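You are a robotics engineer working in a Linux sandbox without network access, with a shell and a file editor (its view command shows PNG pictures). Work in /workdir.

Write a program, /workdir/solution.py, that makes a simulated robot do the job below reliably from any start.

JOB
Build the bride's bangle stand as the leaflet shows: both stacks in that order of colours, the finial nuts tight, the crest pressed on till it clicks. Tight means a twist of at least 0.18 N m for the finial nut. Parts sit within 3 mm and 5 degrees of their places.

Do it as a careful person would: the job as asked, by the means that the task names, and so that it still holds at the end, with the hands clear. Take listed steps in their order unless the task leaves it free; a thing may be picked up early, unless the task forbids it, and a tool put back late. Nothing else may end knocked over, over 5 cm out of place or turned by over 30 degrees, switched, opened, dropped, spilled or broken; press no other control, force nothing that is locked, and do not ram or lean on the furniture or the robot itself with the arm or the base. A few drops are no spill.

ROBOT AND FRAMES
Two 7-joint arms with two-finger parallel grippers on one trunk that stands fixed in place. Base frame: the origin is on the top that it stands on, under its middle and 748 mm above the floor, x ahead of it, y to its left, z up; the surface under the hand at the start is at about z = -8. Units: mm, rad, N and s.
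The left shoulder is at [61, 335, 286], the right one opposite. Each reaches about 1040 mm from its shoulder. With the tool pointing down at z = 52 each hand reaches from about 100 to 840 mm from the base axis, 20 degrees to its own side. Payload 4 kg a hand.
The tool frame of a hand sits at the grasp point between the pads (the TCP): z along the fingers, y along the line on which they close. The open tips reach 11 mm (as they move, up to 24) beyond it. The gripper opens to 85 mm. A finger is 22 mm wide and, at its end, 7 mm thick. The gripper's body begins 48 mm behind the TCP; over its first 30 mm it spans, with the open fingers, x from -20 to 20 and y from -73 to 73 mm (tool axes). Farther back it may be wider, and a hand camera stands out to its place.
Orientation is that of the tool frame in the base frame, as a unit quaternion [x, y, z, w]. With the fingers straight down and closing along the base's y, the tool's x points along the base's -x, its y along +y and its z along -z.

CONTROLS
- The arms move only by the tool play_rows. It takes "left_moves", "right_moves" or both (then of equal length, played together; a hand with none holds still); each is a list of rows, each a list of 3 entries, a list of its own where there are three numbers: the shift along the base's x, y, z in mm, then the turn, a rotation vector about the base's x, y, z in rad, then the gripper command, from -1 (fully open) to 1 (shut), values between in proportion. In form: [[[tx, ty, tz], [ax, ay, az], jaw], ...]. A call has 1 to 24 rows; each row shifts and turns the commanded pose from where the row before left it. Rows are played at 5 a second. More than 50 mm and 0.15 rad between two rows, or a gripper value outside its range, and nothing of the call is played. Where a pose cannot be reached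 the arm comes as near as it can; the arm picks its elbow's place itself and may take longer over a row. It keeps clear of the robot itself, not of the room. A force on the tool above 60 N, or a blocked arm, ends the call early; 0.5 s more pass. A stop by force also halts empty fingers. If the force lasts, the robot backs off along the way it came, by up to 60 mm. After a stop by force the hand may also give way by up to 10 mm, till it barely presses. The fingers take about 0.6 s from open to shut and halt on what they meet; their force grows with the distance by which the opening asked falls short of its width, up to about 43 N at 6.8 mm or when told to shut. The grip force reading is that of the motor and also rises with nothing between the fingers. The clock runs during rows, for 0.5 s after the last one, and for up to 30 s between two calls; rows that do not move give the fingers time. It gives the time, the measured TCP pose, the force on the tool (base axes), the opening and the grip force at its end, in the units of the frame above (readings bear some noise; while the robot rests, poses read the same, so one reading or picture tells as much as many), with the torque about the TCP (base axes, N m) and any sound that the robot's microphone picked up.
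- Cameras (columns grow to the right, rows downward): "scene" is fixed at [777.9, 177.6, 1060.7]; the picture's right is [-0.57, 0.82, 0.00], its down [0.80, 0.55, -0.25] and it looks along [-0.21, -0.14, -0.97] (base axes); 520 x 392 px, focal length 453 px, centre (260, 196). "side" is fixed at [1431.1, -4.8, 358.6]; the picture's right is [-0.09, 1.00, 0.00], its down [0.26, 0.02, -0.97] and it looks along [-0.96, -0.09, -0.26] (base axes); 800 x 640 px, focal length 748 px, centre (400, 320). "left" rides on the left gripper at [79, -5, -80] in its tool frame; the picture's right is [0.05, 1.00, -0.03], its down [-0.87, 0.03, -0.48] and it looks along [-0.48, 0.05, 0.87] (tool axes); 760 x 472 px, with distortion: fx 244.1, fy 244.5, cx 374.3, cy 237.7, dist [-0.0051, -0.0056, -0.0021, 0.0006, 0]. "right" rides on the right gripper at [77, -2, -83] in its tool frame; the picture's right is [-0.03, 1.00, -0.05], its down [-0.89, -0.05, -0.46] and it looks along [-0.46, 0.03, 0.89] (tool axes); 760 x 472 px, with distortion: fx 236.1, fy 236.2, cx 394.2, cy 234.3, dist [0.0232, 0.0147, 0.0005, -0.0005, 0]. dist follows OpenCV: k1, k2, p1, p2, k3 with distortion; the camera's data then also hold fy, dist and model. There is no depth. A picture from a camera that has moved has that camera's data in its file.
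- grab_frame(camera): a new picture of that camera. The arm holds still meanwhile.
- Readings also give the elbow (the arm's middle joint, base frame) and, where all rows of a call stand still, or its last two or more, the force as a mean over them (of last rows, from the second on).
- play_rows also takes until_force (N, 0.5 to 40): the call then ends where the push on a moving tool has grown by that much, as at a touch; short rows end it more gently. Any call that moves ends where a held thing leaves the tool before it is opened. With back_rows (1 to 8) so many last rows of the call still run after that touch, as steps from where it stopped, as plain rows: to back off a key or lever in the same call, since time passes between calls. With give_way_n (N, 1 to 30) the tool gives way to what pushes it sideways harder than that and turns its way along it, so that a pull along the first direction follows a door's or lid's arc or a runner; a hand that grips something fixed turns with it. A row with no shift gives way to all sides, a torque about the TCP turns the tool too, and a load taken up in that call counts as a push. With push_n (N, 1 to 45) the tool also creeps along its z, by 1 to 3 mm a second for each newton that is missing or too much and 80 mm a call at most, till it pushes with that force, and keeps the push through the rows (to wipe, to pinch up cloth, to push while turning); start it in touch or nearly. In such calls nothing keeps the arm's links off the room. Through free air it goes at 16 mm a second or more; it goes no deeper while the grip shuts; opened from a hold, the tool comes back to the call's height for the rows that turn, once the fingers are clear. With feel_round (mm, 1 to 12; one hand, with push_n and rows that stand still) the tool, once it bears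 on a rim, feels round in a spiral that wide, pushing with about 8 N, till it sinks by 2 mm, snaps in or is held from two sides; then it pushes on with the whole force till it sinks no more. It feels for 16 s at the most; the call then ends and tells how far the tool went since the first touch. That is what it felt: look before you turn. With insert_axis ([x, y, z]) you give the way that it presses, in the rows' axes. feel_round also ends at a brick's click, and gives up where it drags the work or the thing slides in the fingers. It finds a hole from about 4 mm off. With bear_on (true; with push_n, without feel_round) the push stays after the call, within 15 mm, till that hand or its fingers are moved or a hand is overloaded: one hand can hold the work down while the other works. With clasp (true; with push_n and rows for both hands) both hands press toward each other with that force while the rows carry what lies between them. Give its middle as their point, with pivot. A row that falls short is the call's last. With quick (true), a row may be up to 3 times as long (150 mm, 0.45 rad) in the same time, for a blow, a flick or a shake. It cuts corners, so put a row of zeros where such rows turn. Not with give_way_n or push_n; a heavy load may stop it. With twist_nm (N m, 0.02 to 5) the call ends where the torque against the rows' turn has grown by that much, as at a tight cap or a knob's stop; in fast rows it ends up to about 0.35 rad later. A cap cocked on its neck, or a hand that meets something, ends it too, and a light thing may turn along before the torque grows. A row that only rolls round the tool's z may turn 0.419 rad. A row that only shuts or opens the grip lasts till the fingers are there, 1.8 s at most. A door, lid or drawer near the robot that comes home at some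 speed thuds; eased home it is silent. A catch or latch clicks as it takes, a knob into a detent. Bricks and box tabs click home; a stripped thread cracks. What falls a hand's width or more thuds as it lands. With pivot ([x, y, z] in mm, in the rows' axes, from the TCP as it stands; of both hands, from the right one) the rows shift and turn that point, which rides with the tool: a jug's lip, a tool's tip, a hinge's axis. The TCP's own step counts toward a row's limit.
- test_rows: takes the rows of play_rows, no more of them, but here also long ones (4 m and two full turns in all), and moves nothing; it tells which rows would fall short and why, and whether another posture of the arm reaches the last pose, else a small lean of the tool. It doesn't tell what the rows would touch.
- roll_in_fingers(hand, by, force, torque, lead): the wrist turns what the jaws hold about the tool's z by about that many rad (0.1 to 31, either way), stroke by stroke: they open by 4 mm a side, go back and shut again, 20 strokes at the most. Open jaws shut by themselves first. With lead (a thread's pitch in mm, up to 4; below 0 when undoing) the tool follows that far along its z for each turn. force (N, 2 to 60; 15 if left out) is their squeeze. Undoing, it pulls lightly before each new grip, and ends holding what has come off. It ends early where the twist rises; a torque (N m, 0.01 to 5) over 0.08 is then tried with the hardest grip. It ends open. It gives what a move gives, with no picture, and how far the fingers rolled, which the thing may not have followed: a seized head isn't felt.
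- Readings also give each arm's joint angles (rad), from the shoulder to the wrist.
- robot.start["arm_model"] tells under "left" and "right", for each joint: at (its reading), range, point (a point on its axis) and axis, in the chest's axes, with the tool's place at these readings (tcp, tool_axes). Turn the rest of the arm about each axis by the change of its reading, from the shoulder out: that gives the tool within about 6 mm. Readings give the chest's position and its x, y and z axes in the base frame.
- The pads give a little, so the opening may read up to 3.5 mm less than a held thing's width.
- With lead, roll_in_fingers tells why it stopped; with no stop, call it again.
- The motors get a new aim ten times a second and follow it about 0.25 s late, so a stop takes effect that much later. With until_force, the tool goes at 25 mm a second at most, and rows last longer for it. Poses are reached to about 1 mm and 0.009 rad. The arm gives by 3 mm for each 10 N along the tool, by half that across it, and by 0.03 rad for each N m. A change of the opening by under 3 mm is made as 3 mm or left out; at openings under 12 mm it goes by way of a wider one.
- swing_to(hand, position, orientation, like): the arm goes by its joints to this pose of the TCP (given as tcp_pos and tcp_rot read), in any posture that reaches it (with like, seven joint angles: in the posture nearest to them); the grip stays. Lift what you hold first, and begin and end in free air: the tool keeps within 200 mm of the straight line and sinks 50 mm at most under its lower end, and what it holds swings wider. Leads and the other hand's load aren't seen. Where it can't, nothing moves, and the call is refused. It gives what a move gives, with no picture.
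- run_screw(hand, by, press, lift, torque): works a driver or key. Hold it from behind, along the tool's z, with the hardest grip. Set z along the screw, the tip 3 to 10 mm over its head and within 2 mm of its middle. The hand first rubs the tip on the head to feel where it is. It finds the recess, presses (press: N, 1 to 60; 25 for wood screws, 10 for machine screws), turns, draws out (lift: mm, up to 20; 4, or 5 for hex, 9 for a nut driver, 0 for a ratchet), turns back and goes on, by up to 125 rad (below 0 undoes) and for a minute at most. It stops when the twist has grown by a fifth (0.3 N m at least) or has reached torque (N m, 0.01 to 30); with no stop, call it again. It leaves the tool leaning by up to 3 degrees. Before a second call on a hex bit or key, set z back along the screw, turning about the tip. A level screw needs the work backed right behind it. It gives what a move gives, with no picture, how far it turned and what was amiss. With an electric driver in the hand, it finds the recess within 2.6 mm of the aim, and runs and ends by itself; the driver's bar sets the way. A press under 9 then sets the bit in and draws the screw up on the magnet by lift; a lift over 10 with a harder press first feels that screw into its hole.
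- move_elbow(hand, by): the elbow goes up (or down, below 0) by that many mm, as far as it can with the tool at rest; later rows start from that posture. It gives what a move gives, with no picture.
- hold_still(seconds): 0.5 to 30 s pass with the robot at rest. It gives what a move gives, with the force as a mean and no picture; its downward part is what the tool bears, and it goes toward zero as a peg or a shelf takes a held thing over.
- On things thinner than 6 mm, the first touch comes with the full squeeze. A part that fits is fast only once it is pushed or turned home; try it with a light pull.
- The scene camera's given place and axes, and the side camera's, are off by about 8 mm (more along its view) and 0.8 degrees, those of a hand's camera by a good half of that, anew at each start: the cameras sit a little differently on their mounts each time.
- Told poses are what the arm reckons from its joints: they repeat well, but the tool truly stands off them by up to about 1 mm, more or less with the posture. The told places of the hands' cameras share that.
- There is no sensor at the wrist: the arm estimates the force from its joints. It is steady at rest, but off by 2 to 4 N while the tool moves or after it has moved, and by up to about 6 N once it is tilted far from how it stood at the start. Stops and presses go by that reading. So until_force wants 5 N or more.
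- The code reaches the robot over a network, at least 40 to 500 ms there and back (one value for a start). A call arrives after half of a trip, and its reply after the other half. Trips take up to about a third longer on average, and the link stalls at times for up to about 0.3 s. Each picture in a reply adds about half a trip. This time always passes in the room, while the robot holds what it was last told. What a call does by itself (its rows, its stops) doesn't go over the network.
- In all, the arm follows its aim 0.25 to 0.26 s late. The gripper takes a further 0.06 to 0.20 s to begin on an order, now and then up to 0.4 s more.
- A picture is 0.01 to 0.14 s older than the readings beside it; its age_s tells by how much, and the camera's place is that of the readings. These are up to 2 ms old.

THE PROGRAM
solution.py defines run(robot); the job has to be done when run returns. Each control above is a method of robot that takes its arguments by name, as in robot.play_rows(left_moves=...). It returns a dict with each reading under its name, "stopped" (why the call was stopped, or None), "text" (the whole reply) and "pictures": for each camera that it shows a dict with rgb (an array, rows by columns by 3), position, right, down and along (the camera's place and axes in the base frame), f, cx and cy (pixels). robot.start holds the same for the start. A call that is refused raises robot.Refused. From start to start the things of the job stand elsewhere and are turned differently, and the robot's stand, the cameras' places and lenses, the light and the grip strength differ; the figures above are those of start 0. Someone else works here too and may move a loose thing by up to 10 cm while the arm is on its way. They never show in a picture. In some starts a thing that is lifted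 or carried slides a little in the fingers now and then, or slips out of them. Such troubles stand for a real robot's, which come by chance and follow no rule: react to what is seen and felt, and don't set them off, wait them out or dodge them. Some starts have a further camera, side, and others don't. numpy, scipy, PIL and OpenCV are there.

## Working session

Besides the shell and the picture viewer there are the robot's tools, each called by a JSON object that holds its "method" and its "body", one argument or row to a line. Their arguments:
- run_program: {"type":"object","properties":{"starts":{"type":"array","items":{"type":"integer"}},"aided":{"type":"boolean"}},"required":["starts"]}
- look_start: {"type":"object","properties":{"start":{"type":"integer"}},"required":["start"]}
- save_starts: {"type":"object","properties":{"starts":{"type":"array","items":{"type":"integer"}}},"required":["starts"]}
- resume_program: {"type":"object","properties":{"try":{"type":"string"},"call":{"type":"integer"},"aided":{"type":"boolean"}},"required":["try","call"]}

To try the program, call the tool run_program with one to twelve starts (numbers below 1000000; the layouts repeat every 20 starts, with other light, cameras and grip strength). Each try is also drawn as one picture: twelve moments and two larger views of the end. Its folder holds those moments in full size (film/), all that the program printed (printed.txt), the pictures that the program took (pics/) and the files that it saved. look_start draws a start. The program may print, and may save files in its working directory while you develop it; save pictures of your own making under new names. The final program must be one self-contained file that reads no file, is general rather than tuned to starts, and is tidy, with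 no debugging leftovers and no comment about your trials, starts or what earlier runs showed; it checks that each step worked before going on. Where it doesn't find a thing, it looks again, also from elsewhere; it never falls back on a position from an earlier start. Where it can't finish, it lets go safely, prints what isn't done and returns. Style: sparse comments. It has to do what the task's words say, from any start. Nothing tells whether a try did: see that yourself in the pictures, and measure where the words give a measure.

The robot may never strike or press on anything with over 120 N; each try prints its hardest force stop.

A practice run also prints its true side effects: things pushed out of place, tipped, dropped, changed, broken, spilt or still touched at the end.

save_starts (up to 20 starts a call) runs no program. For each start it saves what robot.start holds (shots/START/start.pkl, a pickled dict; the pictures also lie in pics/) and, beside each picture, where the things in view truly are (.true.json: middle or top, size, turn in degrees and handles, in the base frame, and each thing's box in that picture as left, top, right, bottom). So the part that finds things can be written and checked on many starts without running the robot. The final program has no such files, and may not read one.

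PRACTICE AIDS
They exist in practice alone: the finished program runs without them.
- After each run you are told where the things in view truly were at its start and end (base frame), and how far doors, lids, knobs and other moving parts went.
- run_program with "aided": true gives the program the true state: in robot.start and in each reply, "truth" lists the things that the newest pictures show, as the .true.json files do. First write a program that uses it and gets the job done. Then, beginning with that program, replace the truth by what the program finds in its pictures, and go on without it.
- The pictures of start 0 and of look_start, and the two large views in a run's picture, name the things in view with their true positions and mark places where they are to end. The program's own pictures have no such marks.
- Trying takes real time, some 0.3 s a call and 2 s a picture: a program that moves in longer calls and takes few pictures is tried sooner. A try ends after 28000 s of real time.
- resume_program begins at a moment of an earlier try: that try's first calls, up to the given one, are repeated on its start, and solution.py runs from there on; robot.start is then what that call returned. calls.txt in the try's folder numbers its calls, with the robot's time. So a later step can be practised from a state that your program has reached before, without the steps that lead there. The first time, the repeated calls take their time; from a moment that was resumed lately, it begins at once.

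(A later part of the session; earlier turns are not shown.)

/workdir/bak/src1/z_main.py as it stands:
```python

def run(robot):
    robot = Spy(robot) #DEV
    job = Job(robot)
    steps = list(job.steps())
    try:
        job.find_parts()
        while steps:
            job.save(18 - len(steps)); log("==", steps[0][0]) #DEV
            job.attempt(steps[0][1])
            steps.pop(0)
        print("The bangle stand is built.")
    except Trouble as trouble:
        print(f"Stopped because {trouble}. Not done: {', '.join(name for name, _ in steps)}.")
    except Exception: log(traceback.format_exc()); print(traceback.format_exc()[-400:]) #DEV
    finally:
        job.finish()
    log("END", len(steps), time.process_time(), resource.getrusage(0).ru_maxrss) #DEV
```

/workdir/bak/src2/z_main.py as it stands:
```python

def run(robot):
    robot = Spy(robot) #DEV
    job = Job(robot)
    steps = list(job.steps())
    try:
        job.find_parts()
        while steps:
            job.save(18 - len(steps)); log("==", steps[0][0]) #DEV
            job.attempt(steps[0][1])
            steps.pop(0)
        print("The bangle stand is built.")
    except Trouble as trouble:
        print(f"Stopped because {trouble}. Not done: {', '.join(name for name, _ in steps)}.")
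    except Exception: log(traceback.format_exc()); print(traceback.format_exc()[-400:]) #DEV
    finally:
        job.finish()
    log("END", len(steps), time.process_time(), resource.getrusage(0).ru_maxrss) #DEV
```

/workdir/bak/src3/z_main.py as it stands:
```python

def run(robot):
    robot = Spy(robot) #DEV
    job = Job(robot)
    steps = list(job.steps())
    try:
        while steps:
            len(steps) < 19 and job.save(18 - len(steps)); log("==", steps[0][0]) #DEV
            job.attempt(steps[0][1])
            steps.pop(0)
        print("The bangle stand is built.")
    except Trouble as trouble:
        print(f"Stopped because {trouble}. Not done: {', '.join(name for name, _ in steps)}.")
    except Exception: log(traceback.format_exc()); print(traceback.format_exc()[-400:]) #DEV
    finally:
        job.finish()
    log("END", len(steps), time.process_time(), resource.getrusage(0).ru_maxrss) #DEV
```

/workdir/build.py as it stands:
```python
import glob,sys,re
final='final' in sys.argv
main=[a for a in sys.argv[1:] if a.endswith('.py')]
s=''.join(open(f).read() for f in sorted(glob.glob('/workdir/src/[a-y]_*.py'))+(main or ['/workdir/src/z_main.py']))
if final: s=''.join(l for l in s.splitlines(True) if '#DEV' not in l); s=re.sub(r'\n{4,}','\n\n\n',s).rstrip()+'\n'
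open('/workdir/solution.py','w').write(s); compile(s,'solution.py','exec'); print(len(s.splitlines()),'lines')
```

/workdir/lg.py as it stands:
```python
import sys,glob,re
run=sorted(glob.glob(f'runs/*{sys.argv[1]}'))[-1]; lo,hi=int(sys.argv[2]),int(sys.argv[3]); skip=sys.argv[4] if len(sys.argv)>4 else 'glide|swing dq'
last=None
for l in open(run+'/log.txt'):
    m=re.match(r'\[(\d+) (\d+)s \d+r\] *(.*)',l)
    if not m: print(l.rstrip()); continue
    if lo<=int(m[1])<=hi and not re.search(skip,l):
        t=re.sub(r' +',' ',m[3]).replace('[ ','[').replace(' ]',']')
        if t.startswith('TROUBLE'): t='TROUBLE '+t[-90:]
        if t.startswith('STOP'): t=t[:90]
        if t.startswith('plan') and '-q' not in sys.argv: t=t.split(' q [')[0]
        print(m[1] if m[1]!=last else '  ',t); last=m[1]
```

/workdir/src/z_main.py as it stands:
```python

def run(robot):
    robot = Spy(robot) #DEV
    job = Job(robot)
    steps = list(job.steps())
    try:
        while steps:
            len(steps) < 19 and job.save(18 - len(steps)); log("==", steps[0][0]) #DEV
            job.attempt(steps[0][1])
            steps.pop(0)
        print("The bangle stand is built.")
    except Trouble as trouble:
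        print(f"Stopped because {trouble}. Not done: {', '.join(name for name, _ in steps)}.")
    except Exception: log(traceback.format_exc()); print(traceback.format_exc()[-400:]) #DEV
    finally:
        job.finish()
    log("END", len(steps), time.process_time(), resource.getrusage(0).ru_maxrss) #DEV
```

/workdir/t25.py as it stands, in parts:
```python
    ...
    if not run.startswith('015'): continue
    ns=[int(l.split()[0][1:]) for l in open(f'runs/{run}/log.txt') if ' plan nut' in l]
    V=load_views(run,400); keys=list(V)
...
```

{"method": "run_program", "body": {
  "starts": [20,22,23,24,25,26,27,28,29,32],
  "aided": true
}}

```text
start 20: the program ran to its end; ended at 2023 s after 1220 calls; force stops 0; side effects: none; picture: runs/016_start20/film.png
truly, at the start (base frame, mm): bangle stand base middle [459.0, -46.0, 59.0], turned 20.0 degrees; velvet roll middle [709.0, -377.0, 47.0], turned -59.0 degrees; bridal kada middle [376.0, 204.0, 9.0], turned 74.0 degrees; bridal bangle middle [261.0, 343.0, 8.0], turned -10.0 degrees; bridal bangle middle [648.0, -68.0, 6.0], turned 150.0 degrees; bridal bangle middle [295.0, 115.0, 7.0], turned -7.0 degrees; bridal bangle middle [753.0, -297.0, 7.0], turned 137.0 degrees; bridal kada middle [736.0, -104.0, 8.0], turned -168.0 degrees; velvet roll middle [204.0, -20.0, 16.0], turned 128.0 degrees; bridal kada middle [713.0, -207.0, 8.0], turned 39.0 degrees; bridal bangle middle [624.0, -155.0, 7.0], turned -74.0 degrees; bridal bangle middle [259.0, 199.0, 7.0], turned 61.0 degrees; bridal bangle middle [796.0, -165.0, 6.0], turned -178.0 degrees; bridal bangle middle [317.0, 258.0, 8.0], turned 165.0 degrees; bridal kada middle [177.0, 247.0, 9.0], turned 47.0 degrees; cross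 bar middle [139.0, 132.0, 14.0], turned 132.0 degrees
truly, at the end (base frame, mm): bangle stand base middle [426.0, -89.0, 59.0], turned 4.0 degrees; velvet roll middle [477.0, -86.0, 58.0], turned 144.0 degrees; bridal kada middle [378.0, -93.0, 91.0], turned -33.0 degrees; bridal bangle middle [477.0, -86.0, 75.0], turned 49.0 degrees; bridal bangle middle [377.0, -94.0, 49.0], turned -109.0 degrees; bridal bangle middle [478.0, -87.0, 62.0], turned -65.0 degrees; bridal bangle middle [476.0, -87.0, 35.0], turned -112.0 degrees; bridal kada middle [376.0, -93.0, 20.0], turned -87.0 degrees; velvet roll middle [376.0, -93.0, 58.0], turned -4.0 degrees; bridal kada middle [475.0, -86.0, 20.0], turned 41.0 degrees; bridal bangle middle [377.0, -94.0, 35.0], turned -47.0 degrees; bridal bangle middle [477.0, -88.0, 49.0], turned 12.0 degrees; bridal bangle middle [377.0, -93.0, 62.0], turned -70.0 degrees; bridal bangle middle [377.0, -93.0, 75.0], turned 119.0 degrees; bridal kada middle [476.0, -86.0, 91.0], turned -53.0 degrees; cross bar middle [427.0, -90.0, 110.0], turned 4.0 degrees
1217 Stopped because the crest cannot be grasped: crest

start 22: the program ran to its end; ended at 1199 s after 1035 calls; force stops 0; side effects: bs bangle10 was dropped, not set down; picture: runs/016_start22/film.png
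truly, at the start (base frame, mm): bangle stand base middle [499.0, -107.0, 59.0], turned 165.0 degrees; velvet roll middle [409.0, -415.0, 47.0], turned -150.0 degrees; bridal kada middle [523.0, -388.0, 8.0], turned 120.0 degrees; bridal bangle middle [541.0, -315.0, 7.0], turned -142.0 degrees; bridal bangle middle [700.0, 213.0, 6.0], turned 18.0 degrees; bridal bangle middle [632.0, -328.0, 6.0], turned 11.0 degrees; bridal bangle middle [574.0, 176.0, 7.0], turned -128.0 degrees; bridal kada middle [593.0, -400.0, 8.0], turned -110.0 degrees; velvet roll middle [371.0, 234.0, 39.0], turned 92.0 degrees; bridal kada middle [497.0, 109.0, 8.0], turned 20.0 degrees; bridal bangle middle [567.0, -491.0, 7.0], turned -28.0 degrees; bridal bangle middle [589.0, 251.0, 6.0], turned -147.0 degrees; bridal bangle middle [651.0, 134.0, 6.0], turned 65.0 degrees; bridal bangle middle [648.0, 21.0, 4.0], turned 160.0 degrees; bridal kada middle [497.0, -454.0, 8.0], turned 58.0 degrees; cross bar middle [506.0, 271.0, 12.0], turned -103.0 degrees
truly, at the end (base frame, mm): bangle stand base middle [499.0, -107.0, 59.0], turned 165.0 degrees; velvet roll middle [450.0, -94.0, 58.0], turned -87.0 degrees; bridal kada middle [547.0, -122.0, 20.0], turned -174.0 degrees; bridal bangle middle [548.0, -120.0, 35.0], turned -126.0 degrees; bridal bangle middle [450.0, -94.0, 49.0], turned -13.0 degrees; bridal bangle middle [450.0, -93.0, 62.0], turned 97.0 degrees; bridal bangle middle [449.0, -93.0, 76.0], turned -159.0 degrees; bridal kada middle [451.0, -93.0, 20.0], turned -37.0 degrees; velvet roll middle [548.0, -121.0, 58.0], turned 105.0 degrees; bridal kada middle [550.0, -120.0, 91.0], turned 10.0 degrees; bridal bangle middle [550.0, -120.0, 75.0], turned 3.0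 degrees; bridal bangle middle [548.0, -120.0, 49.0], turned -178.0 degrees; bridal bangle middle [549.0, -119.0, 62.0], turned 54.0 degrees; bridal bangle middle [449.0, -92.0, 35.0], turned -173.0 degrees; bridal kada middle [548.0, -332.0, 8.0], turned -180.0 degrees; cross bar middle [506.0, 271.0, 12.0], turned -103.0 degrees
1020 Stopped because the gold bangle does not go into its place: bangle 6 of stack 1

start 23: the program ran to its end; ended at 1038 s after 636 calls; force stops 0; side effects: none; picture: runs/016_start23/film.png
truly, at the start (base frame, mm): bangle stand base middle [412.0, 128.0, 58.0], turned -56.0 degrees; velvet roll middle [438.0, -251.0, 46.0], turned 75.0 degrees; bridal kada middle [531.0, -110.0, 7.0], turned 22.0 degrees; bridal bangle middle [624.0, -219.0, 6.0], turned 49.0 degrees; bridal bangle middle [639.0, -121.0, 5.0], turned -34.0 degrees; bridal bangle middle [475.0, 532.0, 6.0], turned -143.0 degrees; bridal bangle middle [539.0, -263.0, 3.0], turned -152.0 degrees; bridal kada middle [612.0, 12.0, 7.0], turned -77.0 degrees; velvet roll middle [410.0, 290.0, 47.0], turned 37.0 degrees; bridal kada middle [562.0, 561.0, 8.0], turned -179.0 degrees; bridal bangle middle [504.0, 359.0, 6.0], turned -64.0 degrees; bridal bangle middle [508.0, -30.0, 5.0], turned -7.0 degrees; bridal bangle middle [589.0, 471.0, 6.0], turned -175.0 degrees; bridal bangle middle [631.0, 349.0, 6.0], turned -127.0 degrees; bridal kada middle [507.0, 443.0, 8.0], turned -111.0 degrees; cross bar middle [402.0, 466.0, 12.0], turned 114.0 degrees
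truly, at the end (base frame, mm): bangle stand base middle [412.0, 128.0, 58.0], turned -56.0 degrees; velvet roll middle [441.0, 85.0, 58.0], turned 77.0 degrees; bridal kada middle [531.0, -110.0, 7.0], turned 22.0 degrees; bridal bangle middle [624.0, -219.0, 6.0], turned 49.0 degrees; bridal bangle middle [639.0, -121.0, 5.0], turned -34.0 degrees; bridal bangle middle [475.0, 532.0, 6.0], turned -143.0 degrees; bridal bangle middle [539.0, -263.0, 3.0], turned -152.0 degrees; bridal kada middle [579.0, 78.0, 0.0], turned 48.0 degrees; velvet roll middle [384.0, 171.0, 58.0], turned 118.0 degrees; bridal kada middle [562.0, 561.0, 8.0], turned -179.0 degrees; bridal bangle middle [504.0, 359.0, 6.0], turned -64.0 degrees; bridal bangle middle [508.0, -31.0, 5.0], turned -7.0 degrees; bridal bangle middle [589.0, 471.0, 6.0], turned -175.0 degrees; bridal bangle middle [630.0, 368.0, 6.0], turned -124.0 degrees; bridal kada middle [445.0, 94.0, 99.0], turned -161.0 degrees; cross bar middle [401.0, 466.0, 12.0], turned 115.0 degrees
623 Stopped because the gold bangle does not go into its place: bangle 1 of stack 1

start 24: the program ran to its end; ended at 342 s after 260 calls; force stops 0; side effects: none; picture: runs/016_start24/film.png
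truly, at the start (base frame, mm): bangle stand base middle [445.0, 27.0, 58.0], turned -4.0 degrees; velvet roll middle [357.0, -348.0, 46.0], turned 52.0 degrees; bridal kada middle [459.0, -339.0, 8.0], turned 141.0 degrees; bridal bangle middle [619.0, 221.0, 7.0], turned 108.0 degrees; bridal bangle middle [447.0, -232.0, 6.0], turned -84.0 degrees; bridal bangle middle [579.0, -373.0, 6.0], turned 98.0 degrees; bridal bangle middle [513.0, 328.0, 7.0], turned -89.0 degrees; bridal kada middle [521.0, -303.0, 8.0], turned 146.0 degrees; velvet roll middle [376.0, 93.0, 31.0], turned 168.0 degrees; bridal kada middle [685.0, 355.0, 5.0], turned -60.0 degrees; bridal bangle middle [466.0, 164.0, 7.0], turned -172.0 degrees; bridal bangle middle [527.0, -203.0, 6.0], turned -141.0 degrees; bridal bangle middle [456.0, 257.0, 7.0], turned -176.0 degrees; bridal bangle middle [601.0, 123.0, 7.0], turned -73.0 degrees; bridal kada middle [476.0, -414.0, 8.0], turned -65.0 degrees; cross bar middle [390.0, 315.0, 13.0], turned -91.0 degrees
truly, at the end (base frame, mm): bangle stand base middle [446.0, 27.0, 58.0], turned -4.0 degrees; velvet roll middle [496.0, 23.0, 58.0], turned 14.0 degrees; bridal kada middle [459.0, -339.0, 8.0], turned 141.0 degrees; bridal bangle middle [619.0, 221.0, 7.0], turned 108.0 degrees; bridal bangle middle [447.0, -232.0, 6.0], turned -84.0 degrees; bridal bangle middle [579.0, -373.0, 6.0], turned 98.0 degrees; bridal bangle middle [513.0, 328.0, 7.0], turned -89.0 degrees; bridal kada middle [521.0, -303.0, 8.0], turned 146.0 degrees; velvet roll middle [317.0, 43.0, 16.0], turned -9.0 degrees; bridal kada middle [685.0, 355.0, 5.0], turned -60.0 degrees; bridal bangle middle [466.0, 164.0, 7.0], turned -172.0 degrees; bridal bangle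 middle [527.0, -203.0, 6.0], turned -141.0 degrees; bridal bangle middle [456.0, 257.0, 7.0], turned -176.0 degrees; bridal bangle middle [601.0, 123.0, 7.0], turned -73.0 degrees; bridal kada middle [476.0, -414.0, 8.0], turned -65.0 degrees; cross bar middle [390.0, 315.0, 13.0], turned -91.0 degrees
257 Stopped because the velvet roll cannot be grasped: velvet roll 2

start 25: the program ran to its end; ended at 2037 s after 1355 calls; force stops 0; side effects: none; picture: runs/016_start25/film.png
truly, at the start (base frame, mm): bangle stand base middle [494.0, 112.0, 64.0], turned 175.0 degrees; velvet roll middle [445.0, -244.0, 52.0], turned -127.0 degrees; bridal kada middle [550.0, -169.0, 12.0], turned -98.0 degrees; bridal bangle middle [666.0, -268.0, 11.0], turned -13.0 degrees; bridal bangle middle [564.0, -255.0, 10.0], turned 1.0 degrees; bridal bangle middle [531.0, -74.0, 10.0], turned -117.0 degrees; bridal bangle middle [653.0, 403.0, 12.0], turned 13.0 degrees; bridal kada middle [639.0, -122.0, 12.0], turned 82.0 degrees; velvet roll middle [330.0, 408.0, 44.0], turned -133.0 degrees; bridal kada middle [684.0, 509.0, 11.0], turned -46.0 degrees; bridal bangle middle [533.0, 311.0, 12.0], turned 114.0 degrees; bridal bangle middle [567.0, 463.0, 11.0], turned 179.0 degrees; bridal bangle middle [615.0, -44.0, 10.0], turned -54.0 degrees; bridal bangle middle [637.0, 233.0, 3.0], turned 162.0 degrees; bridal kada middle [558.0, 384.0, 13.0], turned 141.0 degrees; cross bar middle [447.0, 438.0, 17.0], turned 88.0 degrees
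truly, at the end (base frame, mm): bangle stand base middle [494.0, 110.0, 64.0], turned 176.0 degrees; velvet roll middle [443.0, 114.0, 63.0], turned 88.0 degrees; bridal kada middle [443.0, 114.0, 24.0], turned -44.0 degrees; bridal bangle middle [546.0, 106.0, 81.0], turned 27.0 degrees; bridal bangle middle [443.0, 113.0, 53.0], turned 41.0 degrees; bridal bangle middle [545.0, 106.0, 67.0], turned -102.0 degrees; bridal bangle middle [443.0, 114.0, 81.0], turned -40.0 degrees; bridal kada middle [546.0, 105.0, 24.0], turned 94.0 degrees; velvet roll middle [546.0, 106.0, 63.0], turned 2.0 degrees; bridal kada middle [442.0, 113.0, 97.0], turned 147.0 degrees; bridal bangle middle [546.0, 104.0, 40.0], turned 105.0 degrees; bridal bangle middle [546.0, 107.0, 53.0], turned 147.0 degrees; bridal bangle middle [443.0, 115.0, 67.0], turned -29.0 degrees; bridal bangle middle [443.0, 114.0, 40.0], turned 158.0 degrees; bridal kada middle [545.0, 105.0, 97.0], turned 39.0 degrees; cross bar middle [495.0, 111.0, 116.0], turned -4.0 degrees
built

start 26: the program ran to its end; ended at 1440 s after 1139 calls; force stops 0; side effects: none; picture: runs/016_start26/film.png
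truly, at the start (base frame, mm): bangle stand base middle [493.0, -43.0, 58.0], turned 85.0 degrees; velvet roll middle [804.0, -364.0, 15.0], turned 48.0 degrees; bridal kada middle [668.0, -132.0, 8.0], turned -152.0 degrees; bridal bangle middle [810.0, -148.0, 7.0], turned 54.0 degrees; bridal bangle middle [679.0, -57.0, 6.0], turned 19.0 degrees; bridal bangle middle [595.0, -101.0, 6.0], turned 56.0 degrees; bridal bangle middle [758.0, -217.0, 7.0], turned 147.0 degrees; bridal kada middle [749.0, -106.0, 8.0], turned 157.0 degrees; velvet roll middle [214.0, -42.0, 15.0], turned -40.0 degrees; bridal kada middle [407.0, 209.0, 9.0], turned 142.0 degrees; bridal bangle middle [259.0, 158.0, 8.0], turned 64.0 degrees; bridal bangle middle [280.0, 262.0, 7.0], turned 133.0 degrees; bridal bangle middle [352.0, 83.0, 7.0], turned 102.0 degrees; bridal bangle middle [461.0, 160.0, 7.0], turned 55.0 degrees; bridal kada middle [219.0, 220.0, 9.0], turned -34.0 degrees; cross bar middle [209.0, 127.0, 14.0], turned -46.0 degrees
truly, at the end (base frame, mm): bangle stand base middle [493.0, -43.0, 58.0], turned 84.0 degrees; velvet roll middle [498.0, 7.0, 58.0], turned 87.0 degrees; bridal kada middle [486.0, -93.0, 19.0], turned 28.0 degrees; bridal bangle middle [498.0, 7.0, 35.0], turned 153.0 degrees; bridal bangle middle [487.0, -94.0, 48.0], turned 45.0 degrees; bridal bangle middle [499.0, 7.0, 61.0], turned 48.0 degrees; bridal bangle middle [487.0, -93.0, 35.0], turned -142.0 degrees; bridal kada middle [497.0, 7.0, 19.0], turned -119.0 degrees; velvet roll middle [488.0, -93.0, 58.0], turned -128.0 degrees; bridal kada middle [407.0, 209.0, 9.0], turned 142.0 degrees; bridal bangle middle [506.0, 14.0, 97.0], turned -30.0 degrees; bridal bangle middle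 [499.0, 7.0, 48.0], turned -156.0 degrees; bridal bangle middle [487.0, -93.0, 61.0], turned 64.0 degrees; bridal bangle middle [489.0, -93.0, 75.0], turned 31.0 degrees; bridal kada middle [219.0, 220.0, 9.0], turned -34.0 degrees; cross bar middle [209.0, 127.0, 14.0], turned -46.0 degrees
1139 Stopped because no loose red bangle is in sight: bangle 5 of stack 2

start 27: the program ran to its end; ended at 2302 s after 1401 calls; force stops 0; side effects: none; picture: runs/016_start27/film.png
truly, at the start (base frame, mm): bangle stand base middle [485.0, -97.0, 66.0], turned 107.0 degrees; velvet roll middle [443.0, -493.0, 53.0], turned -165.0 degrees; bridal kada middle [519.0, -399.0, 14.0], turned -135.0 degrees; bridal bangle middle [643.0, 253.0, 13.0], turned -68.0 degrees; bridal bangle middle [547.0, -286.0, 12.0], turned -122.0 degrees; bridal bangle middle [624.0, -301.0, 12.0], turned 180.0 degrees; bridal bangle middle [600.0, -396.0, 12.0], turned -177.0 degrees; bridal kada middle [510.0, -476.0, 14.0], turned -75.0 degrees; velvet roll middle [328.0, 167.0, 46.0], turned -90.0 degrees; bridal kada middle [591.0, -514.0, 14.0], turned 74.0 degrees; bridal bangle middle [493.0, 72.0, 13.0], turned -34.0 degrees; bridal bangle middle [559.0, 260.0, 12.0], turned -38.0 degrees; bridal bangle middle [632.0, 146.0, 12.0], turned -46.0 degrees; bridal bangle middle [626.0, 20.0, 12.0], turned -127.0 degrees; bridal kada middle [562.0, 169.0, 14.0], turned 80.0 degrees; cross bar middle [450.0, 216.0, 19.0], turned -100.0 degrees
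truly, at the end (base frame, mm): bangle stand base middle [485.0, -98.0, 66.0], turned 107.0 degrees; velvet roll middle [469.0, -48.0, 65.0], turned 87.0 degrees; bridal kada middle [470.0, -48.0, 25.0], turned -74.0 degrees; bridal bangle middle [470.0, -48.0, 83.0], turned -101.0 degrees; bridal bangle middle [498.0, -148.0, 55.0], turned -107.0 degrees; bridal bangle middle [470.0, -47.0, 69.0], turned 174.0 degrees; bridal bangle middle [500.0, -148.0, 41.0], turned -142.0 degrees; bridal kada middle [501.0, -148.0, 99.0], turned -66.0 degrees; velvet roll middle [499.0, -148.0, 65.0], turned 43.0 degrees; bridal kada middle [468.0, -48.0, 99.0], turned 126.0 degrees; bridal bangle middle [469.0, -50.0, 41.0], turned -66.0 degrees; bridal bangle middle [468.0, -49.0, 55.0], turned -75.0 degrees; bridal bangle middle [500.0, -149.0, 69.0], turned -70.0 degrees; bridal bangle middle [501.0, -147.0, 83.0], turned -140.0 degrees; bridal kada middle [500.0, -149.0, 25.0], turned 110.0 degrees; cross bar middle [485.0, -97.0, 118.0], turned 107.0 degrees
built

start 28: the program ran to its end; ended at 2091 s after 1347 calls; force stops 0; side effects: bs roll0 was dropped, not set down; bs finial0 was dropped, not set down; picture: runs/016_start28/film.png
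truly, at the start (base frame, mm): bangle stand base middle [458.0, 48.0, 57.0], turned 26.0 degrees; velvet roll middle [442.0, -258.0, 45.0], turned -3.0 degrees; bridal kada middle [595.0, -189.0, 7.0], turned -168.0 degrees; bridal bangle middle [628.0, -291.0, 6.0], turned 17.0 degrees; bridal bangle middle [664.0, -107.0, 5.0], turned -134.0 degrees; bridal bangle middle [543.0, -137.0, 5.0], turned 86.0 degrees; bridal bangle middle [680.0, -185.0, 6.0], turned -24.0 degrees; bridal kada middle [547.0, -287.0, 7.0], turned 149.0 degrees; velvet roll middle [394.0, 268.0, 45.0], turned 74.0 degrees; bridal kada middle [635.0, 477.0, 7.0], turned -79.0 degrees; bridal bangle middle [539.0, 281.0, 6.0], turned 49.0 degrees; bridal bangle middle [536.0, 439.0, 5.0], turned 74.0 degrees; bridal bangle middle [597.0, 355.0, 5.0], turned -169.0 degrees; bridal bangle middle [612.0, 270.0, 6.0], turned -67.0 degrees; bridal kada middle [485.0, 371.0, 7.0], turned -37.0 degrees; cross bar middle [387.0, 397.0, 11.0], turned 87.0 degrees
truly, at the end (base frame, mm): bangle stand base middle [457.0, 48.0, 57.0], turned 26.0 degrees; velvet roll middle [502.0, 71.0, 57.0], turned 40.0 degrees; bridal kada middle [503.0, 70.0, 18.0], turned -153.0 degrees; bridal bangle middle [501.0, 70.0, 34.0], turned 60.0 degrees; bridal bangle middle [412.0, 25.0, 47.0], turned -108.0 degrees; bridal bangle middle [503.0, 71.0, 60.0], turned 80.0 degrees; bridal bangle middle [411.0, 26.0, 34.0], turned 15.0 degrees; bridal kada middle [501.0, 72.0, 89.0], turned -172.0 degrees; velvet roll middle [412.0, 26.0, 57.0], turned -179.0 degrees; bridal kada middle [413.0, 26.0, 89.0], turned -128.0 degrees; bridal bangle middle [411.0, 26.0, 74.0], turned 16.0 degrees; bridal bangle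 middle [501.0, 71.0, 47.0], turned 29.0 degrees; bridal bangle middle [411.0, 27.0, 60.0], turned 148.0 degrees; bridal bangle middle [503.0, 73.0, 74.0], turned -85.0 degrees; bridal kada middle [412.0, 27.0, 18.0], turned -154.0 degrees; cross bar middle [458.0, 49.0, 108.0], turned 26.0 degrees
built

start 29: the program ran to its end; ended at 1145 s after 906 calls; force stops 0; side effects: none; picture: runs/016_start29/film.png
truly, at the start (base frame, mm): bangle stand base middle [447.0, -22.0, 66.0], turned -160.0 degrees; velvet roll middle [177.0, -184.0, 53.0], turned -90.0 degrees; bridal kada middle [249.0, -196.0, 12.0], turned 63.0 degrees; bridal bangle middle [310.0, -133.0, 11.0], turned 171.0 degrees; bridal bangle middle [392.0, -216.0, 10.0], turned 153.0 degrees; bridal bangle middle [812.0, 114.0, 10.0], turned 145.0 degrees; bridal bangle middle [723.0, 26.0, 11.0], turned 90.0 degrees; bridal kada middle [308.0, -268.0, 12.0], turned -73.0 degrees; velvet roll middle [516.0, 232.0, 32.0], turned 14.0 degrees; bridal kada middle [857.0, 10.0, 12.0], turned -161.0 degrees; bridal bangle middle [679.0, 104.0, 11.0], turned -28.0 degrees; bridal bangle middle [210.0, -278.0, 10.0], turned 75.0 degrees; bridal bangle middle [205.0, -370.0, 10.0], turned -32.0 degrees; bridal bangle middle [643.0, -47.0, 11.0], turned -21.0 degrees; bridal kada middle [626.0, 30.0, 12.0], turned -83.0 degrees; cross bar middle [707.0, 201.0, 13.0], turned 159.0 degrees
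truly, at the end (base frame, mm): bangle stand base middle [447.0, -22.0, 66.0], turned -160.0 degrees; velvet roll middle [498.0, -5.0, 65.0], turned 21.0 degrees; bridal kada middle [396.0, -41.0, 100.0], turned 117.0 degrees; bridal bangle middle [496.0, -6.0, 40.0], turned -115.0 degrees; bridal bangle middle [397.0, -39.0, 55.0], turned -164.0 degrees; bridal bangle middle [396.0, -40.0, 69.0], turned 29.0 degrees; bridal bangle middle [397.0, -40.0, 83.0], turned 172.0 degrees; bridal kada middle [498.0, -4.0, 100.0], turned -175.0 degrees; velvet roll middle [396.0, -41.0, 65.0], turned -9.0 degrees; bridal kada middle [498.0, -4.0, 24.0], turned -81.0 degrees; bridal bangle middle [499.0, -4.0, 83.0], turned -53.0 degrees; bridal bangle middle [497.0, -4.0, 55.0], turned 145.0 degrees; bridal bangle middle [497.0, -6.0, 69.0], turned -86.0 degrees; bridal bangle middle [396.0, -41.0, 40.0], turned -1.0 degrees; bridal kada middle [397.0, -40.0, 24.0], turned -140.0 degrees; cross bar middle [457.0, 89.0, 0.0], turned -171.0 degrees
903 Stopped because the cross bar cannot be grasped: cross bar

start 32: the program ran to its end; ended at 1480 s after 1077 calls; force stops 0; side effects: none; picture: runs/016_start32/film.png
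truly, at the start (base frame, mm): bangle stand base middle [462.0, 79.0, 62.0], turned 140.0 degrees; velvet roll middle [78.0, -116.0, 50.0], turned 147.0 degrees; bridal kada middle [124.0, -204.0, 11.0], turned -153.0 degrees; bridal bangle middle [290.0, -249.0, 10.0], turned 140.0 degrees; bridal bangle middle [688.0, 193.0, 9.0], turned 14.0 degrees; bridal bangle middle [198.0, -287.0, 9.0], turned 29.0 degrees; bridal bangle middle [204.0, -150.0, 10.0], turned -10.0 degrees; bridal kada middle [247.0, -71.0, 11.0], turned -8.0 degrees; velvet roll middle [568.0, 168.0, 50.0], turned 23.0 degrees; bridal kada middle [851.0, 123.0, 11.0], turned -127.0 degrees; bridal bangle middle [782.0, 74.0, 10.0], turned -135.0 degrees; bridal bangle middle [789.0, 182.0, 9.0], turned -48.0 degrees; bridal bangle middle [628.0, 97.0, 9.0], turned 11.0 degrees; bridal bangle middle [697.0, 37.0, 10.0], turned -137.0 degrees; bridal kada middle [336.0, -195.0, 11.0], turned 145.0 degrees; cross bar middle [692.0, 261.0, 15.0], turned -150.0 degrees
truly, at the end (base frame, mm): bangle stand base middle [465.0, 79.0, 62.0], turned 138.0 degrees; velvet roll middle [502.0, 44.0, 62.0], turned -49.0 degrees; bridal kada middle [503.0, 45.0, 95.0], turned -90.0 degrees; bridal bangle middle [427.0, 115.0, 79.0], turned 113.0 degrees; bridal bangle middle [503.0, 46.0, 52.0], turned -3.0 degrees; bridal bangle middle [427.0, 115.0, 65.0], turned 17.0 degrees; bridal bangle middle [503.0, 44.0, 79.0], turned 53.0 degrees; bridal kada middle [427.0, 113.0, 95.0], turned 40.0 degrees; velvet roll middle [426.0, 114.0, 62.0], turned -108.0 degrees; bridal kada middle [503.0, 44.0, 23.0], turned 113.0 degrees; bridal bangle middle [426.0, 114.0, 38.0], turned -90.0 degrees; bridal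 bangle middle [426.0, 115.0, 52.0], turned 28.0 degrees; bridal bangle middle [502.0, 46.0, 65.0], turned -1.0 degrees; bridal bangle middle [502.0, 46.0, 38.0], turned -179.0 degrees; bridal kada middle [425.0, 116.0, 23.0], turned 127.0 degrees; cross bar middle [465.0, 79.0, 114.0], turned 138.0 degrees
built
```

```bash
cd /workdir && python3 build.py && grep -c DROP runs/016*/log.txt | sed 's#runs/016_start##; s#/log.txt##' | tr '\n' ' '; grep -c 'hardest press' runs/016*/replies.txt | sed 's#.*:##' | tr '\n' ' '; echo; grep -h TROUBLE runs/016*/log.txt | sed 's/.*<run_path>\.//' | sed 's/gold\|red\|white\|green/X/; s/left\|right/H/' | cut -c1-90 | sort | uniq -c | sort -rn; grep -h ' twist\|REFUSED' runs/016*/log.txt | cut -c1-200
```

```text
2749 lines
20:18 22:9 23:5 24:2 25:18 26:10 27:19 28:17 29:12 32:14 0 0 0 0 0 0 0 0 0 0 
     23 Slipped: the X bangle slipped out of the fingers 
     20 Slipped: the finial nut slipped out of the fingers 
     17 Slipped: the velvet roll slipped out of the fingers 
     13 Trouble: the X bangle does not go into its place 
     11 Trouble: the velvet roll does not sit in its place 
     11 Slipped: the crest slipped out of the fingers 
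      9 Trouble: the X bangle does not sit in its place 
      8 Trouble: the velvet roll cannot be grasped 
      7 Trouble: no loose X bangle is in sight 
      7 Slipped: the cross bar slipped out of the fingers 
      6 Trouble: the fingers met something beside the finial nut 
      6 Trouble: the cross bar cannot be grasped 
      6 Trouble: the crest cannot be grasped 
      4 Trouble: the cross bar does not sit in its place 
      4 Trouble: the X bangle is not where it was 
      2 Trouble: there is no room to grasp the finial nut 
      1 Trouble: there is no room to grasp the crest 
      1 Trouble: the finial nut does not sit in its place 
      1 Trouble: the fingers did not close on the finial nut 
      1 Trouble: the fingers did not close on the crest 
      1 Trouble: the fingers did not close on the X bangle 
      1 Trouble: the cross bar is not where it was 
      1 Trouble: the H arm was stopped: stopped in row 1 (right hand): the held thing left the too
[1187 1975s 4010r]    STOP roll_in_fingers the twist at the wrist rose to the torque asked for
[1199 1995s 4189r]    twist [0.03 0.28 0.24 0.43 0.29 0.46 0.25 0.2  0.09 0.32] fall 0.19
[1215 2019s 4378r]    twist [0.18 0.25 0.14 0.46 0.44 0.22 0.27 0.22 0.15 0.21 0.51] fall 0.31
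[1211 1886s 4093r]    STOP roll_in_fingers the twist at the wrist rose to the torque asked for
[1220 1898s 4209r]    twist [-0.11  0.2   0.14  0.15  0.16  0.15  0.37] fall 0.35
[295 422s 589r]    REFUSED swing_to {'hand': 'left', 'position': [500.2165893617155, 1.1140539727316536, 286.42486283231364], 'like': [-0.11896334991361984, 0.8778036498649961, -0.4442759961939738, 1.
```

```bash
cd /workdir && for n in 22 23 26; do echo "=== $n"; grep -n 'DROP\|==  *bangle\|== bangle' runs/016_start$n/log.txt | tail -3 | cut -c1-120; done
```

```text
=== 22
536:[610 739s 958r] == bangle 5 of stack 2
558:[637 774s 1005r] == bangle 6 of stack 1
566:[650 790s 1028r] DROP gold [483.1, -163.3, 157.4]
=== 23
244:[297 505s 598r] DROP roll [389.5, 176.1, 213.3]
250:[301 509s 602r] == bangle 1 of stack 1
261:[314 536s 631r] DROP gold [476.8, 162.5, 165.0]
=== 26
414:[469 667s 916r] == bangle 5 of stack 1
440:[495 698s 960r] == bangle 5 of stack 2
452:[510 718s 990r] DROP red [495.2, 5.7, 163.8]
```

```bash
cd /workdir && python3 lg.py 016_start22 645 730 'glide|swing|seen.* q 0.[0-3]' | cut -c1-170 | head -32; echo; python3 lg.py 016_start23 310 380 'glide|swing|seen.* q 0.[0-2]' | cut -c1-170 | head -30; echo; python3 lg.py 016_start26 505 560 'glide|swing|seen.* q 0.[0-2]' | cut -c1-170 | head -30
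```

```text
645 grip gold 57.84 58.3 44.1 [-0.34 -0.22 0.34] [-0.7 -0.2 -1.6]
650 DROP gold [483.1, -163.3, 157.4]
   SLIPPED [483.25 -163.24 143.76]
651 TROUBLE ipped out of the fingers") <run_path>.Slipped: the gold bangle slipped out of the fingers 
664 stray gold [589.56 -156.21 23.31] [0.72 -0.65 0.26] 0.63 0.1
   stray gold [435.11 -50.73 -12.07] [0. 0.97 0.26] 0.57 0.1
   sought gold [483.25 -163.24 2.17] not found
671 seen gold [496.82 -453.89 9.2] [-0. 0. 1.] q 0.71 foot 8.57 [0.19 0.7 4.72] 0.76 2
   plan gold right cost 1.49 slack 15.0 take [496.82 -453.89 22.5] [0.98 -0.17 0.] 0.0 leave [547.06 -120.2 104.48] 0.0
673 lower [0.18 -0.51 -0.1] [-1.6 1.2 0.7] 72.8
674 grip gold 57.84 57.7 44.8 [0.28 -0.61 0.3] [-2. 1.2 0.8]
679 hold gold 0.63 [0.11 0.24 0.22] [0.07 -0.02 0.] 0.63 [0.02 0.24 0.33] [0.07 -0.08 0.] 
681 hold gold 0.61 [-0.2 -0.31 -0.25] [-0.02 0. 0.] 0.61 [-0.16 -0.31 -0.32] [-0.02 0.07 -0.] 
   base 0.44 [0.5 -0.14 0.09] 0.11
682 early 0.0
683 STOP play_rows stopped in row 9 (right hand): the force on the tool changed by as much as 
   lower [0.53 0.19 16.25] [0. 3. 2.2] 57.7
   NOT HOME
687 hold gold 0.63 [-0.13 0.2 0.] [0.1 -0.29 0.] 0.63 [-0.21 0.2 0.09] [0.09 -0.36 0.] 
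690 hold gold 0.63 [0.15 -0.22 0.07] [0.03 0.21 -0.] 0.63 [0.2 -0.22 0.02] [0.03 0.24 -0.] 
   base 0.44 [-0.11 0.01 0.03] 0.03
693 early 0.0
694 STOP play_rows stopped in row 8 (right hand): the force on the tool changed by as much as 
   lower [0.72 0.14 16.24] [-2.6 0.9 0.8] 57.7
   NOT HOME
698 hold gold 0.63 [0.23 -0.02 0.2] [0.02 -0.4 0.] 0.63 [0.24 -0.02 0.21] [0.03 -0.4 0.] 
701 hold gold 0.59 [0.22 -0.01 0.03] [-0.01 0.13 0.] 0.59 [0.35 -0. -0.1] [-0.01 0.22 0.] 
   base 0.43 [-0.19 0.19 -0.03] 0.05
705 early 0.0
706 STOP play_rows stopped in row 9 (right hand): the force on the tool changed by as much as 
   lower [0.2 0.52 15.85] [0.2 0.5 0.4] 57.7
   NOT HOME

314 DROP gold [476.8, 162.5, 165.0]
   SLIPPED [475.32 161.66 149.34]
315 TROUBLE ipped out of the fingers") <run_path>.Slipped: the gold bangle slipped out of the fingers 
327 seen red [503.85 358.34 6.33] [0. 0. 1.] q 0.76 foot 8.86 [0.95 -0.06 4.08] 0.97 2
   seen gold [612.05 10.55 5.99] [0. -0. 1.] q 0.83 foot 6.99 [0.32 0.67 4.45] 0.97 4
   stray gold [449.22 139.1 18.75] [0.84 0.48 0.26] 0.83 0.25
   seen gold [445.88 137.24 28.02] [0.78 0.58 0.24] q 0.31 foot 8.81 [0.29 0.25 4.35] 0.62 4
   sought gold [475.32 161.66 0.43] not found
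332 seen gold [611.67 10.52 6.23] [-0. 0. 1.] q 0.75 foot 7.23 [0.33 0.72 4.51] 0.91 2
   plan gold left cost 2.86 slack 15.0 take [610. 10.23 21.35] [-0.17 0.98 -0.] 14.0 leave [439.21 83.59 33.69] 14.0
335 lower [0.3 0.27 -0.65] [-1.1 1.5 2.1] 73.6
336 grip gold 58.59 58.8 35.1 [-0. -0.33 0.05] [-0.8 1.5 2.2]
341 hold gold 0.63 [-0.72 0.34 -0.36] [0.06 -0.57 -0.01] 0.63 [-1.14 0.3 0.04] [0.04 -0.78 -0.01] 
343 hold gold 0.63 [0.24 -0.57 0.09] [0.01 0.04 -0.01] 0.63 [0.34 -0.58 -0.01] [0. 0.08 -0.] 
   base 0.47 [0.05 -0.51 0.] 0.11
348 early 42.0
349 STOP play_rows stopped in row 6 (left hand): the force on the tool changed by as much as w
   lower [0.81 -0.44 61.22] [-1. 1.7 2.6] 58.8
   NOT HOME
353 hold gold 0.63 [-0.34 -0.24 -0.04] [0.02 -0.13 -0.01] 0.63 [-0.67 -0.25 0.33] [0.02 -0.29 -0.] 
355 hold gold 0.62 [0.62 0.5 0.35] [-0.01 0.01 0.01] 0.62 [0.93 0.52 0.04] [-0.01 0.15 0.01] 
   base 0.47 [-0.08 0.02 -0.06] 0.02
358 early 42.0
359 STOP play_rows stopped in row 6 (left hand): the force on the tool changed by as much as w
   lower [0.43 -0.29 60.61] [1.2 1.1 1.3] 58.8
   NOT HOME
363 hold gold 0.64 [0.04 -0.57 -0.] [0.07 -0.18 -0.02] 0.65 [0.07 -0.62 -0.05] [0.06 -0.16 -0.01] 
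365 hold gold 0.62 [-0.38 0.39 -0.42] [-0.03 0.18 0.] 0.61 [-0.44 0.4 -0.42] [-0.04 0.13 0.01] 
   base 0.47 [0.1 -0.04 0.02] 0.07
366 early 42.0

508 hold red 0.69 [-0.4 -0.3 -0.19] [0.03 -0.44 -0.01] 0.69 [-0.5 -0.31 -0.13] [0.04 -0.48 -0.01] 
510 DROP red [495.2, 5.7, 163.8]
   SLIPPED [497.62 6. 146.87]
514 sits 0.21 [0.32 -0.8 0.41] 0.71
517 sits 0.27 [0.25 -0.08 -0.01] 0.11
520 sits 0.29 [0.39 -0.4 -0.26] 0.53
527 base 0.52 [0.19 0.01 -0.11] 0.06
530 sits 0.3 [-0.04 -0.48 -0.06] 0.79
   seen red [497.75 7.19 74.81] [-0. -0.01 1.] q 0.3 foot 76.87 [0.13 -0. 3.94] 0.21 1
533 sits 0.33 [0.08 -0.49 -0.05] 1.08
   seen red [497.87 7.19 74.82] [-0.01 -0.02 1.] q 0.33 foot 76.73 [0.09 0.01 3.91] 0.21 2
536 sits 0.42 [0.15 -0.49 -0.04] 0.92
   seen red [497.94 7.18 74.83] [-0.01 -0.01 1.] q 0.42 foot 76.82 [0.14 -0.02 3.85] 0.24 3
550 seen gold [407.9 208.88 8.84] [-0. 0. 1.] q 0.77 foot 9.77 [0.18 0.39 4.45] 0.89 4
   seen gold [407.9 208.89 8.84] [0. -0. 1.] q 0.77 foot 9.77 [0.18 0.39 4.45] 0.89 4
   stray red [505.09 13.58 99.06] [0.53 0.47 0.71] 0.71 0.07
   sought red [497.62 6. 0.64] not found
553 sits 0.22 [1.04 -0.18 -0.13] 0.08
556 sits 0.29 [0.99 -0.62 0.6] 0.62
559 sits 0.31 [0.97 -0.52 0.45] 0.45
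   seen red [498.76 7.16 75.32] [-0. -0.01 1.] q 0.31 foot 77.54 [0.08 0.06 3.94] 0.24 3
   TROUBLE  does not sit in its place") <run_path>.Trouble: the red bangle does not sit in its place 
560 wide search red
```

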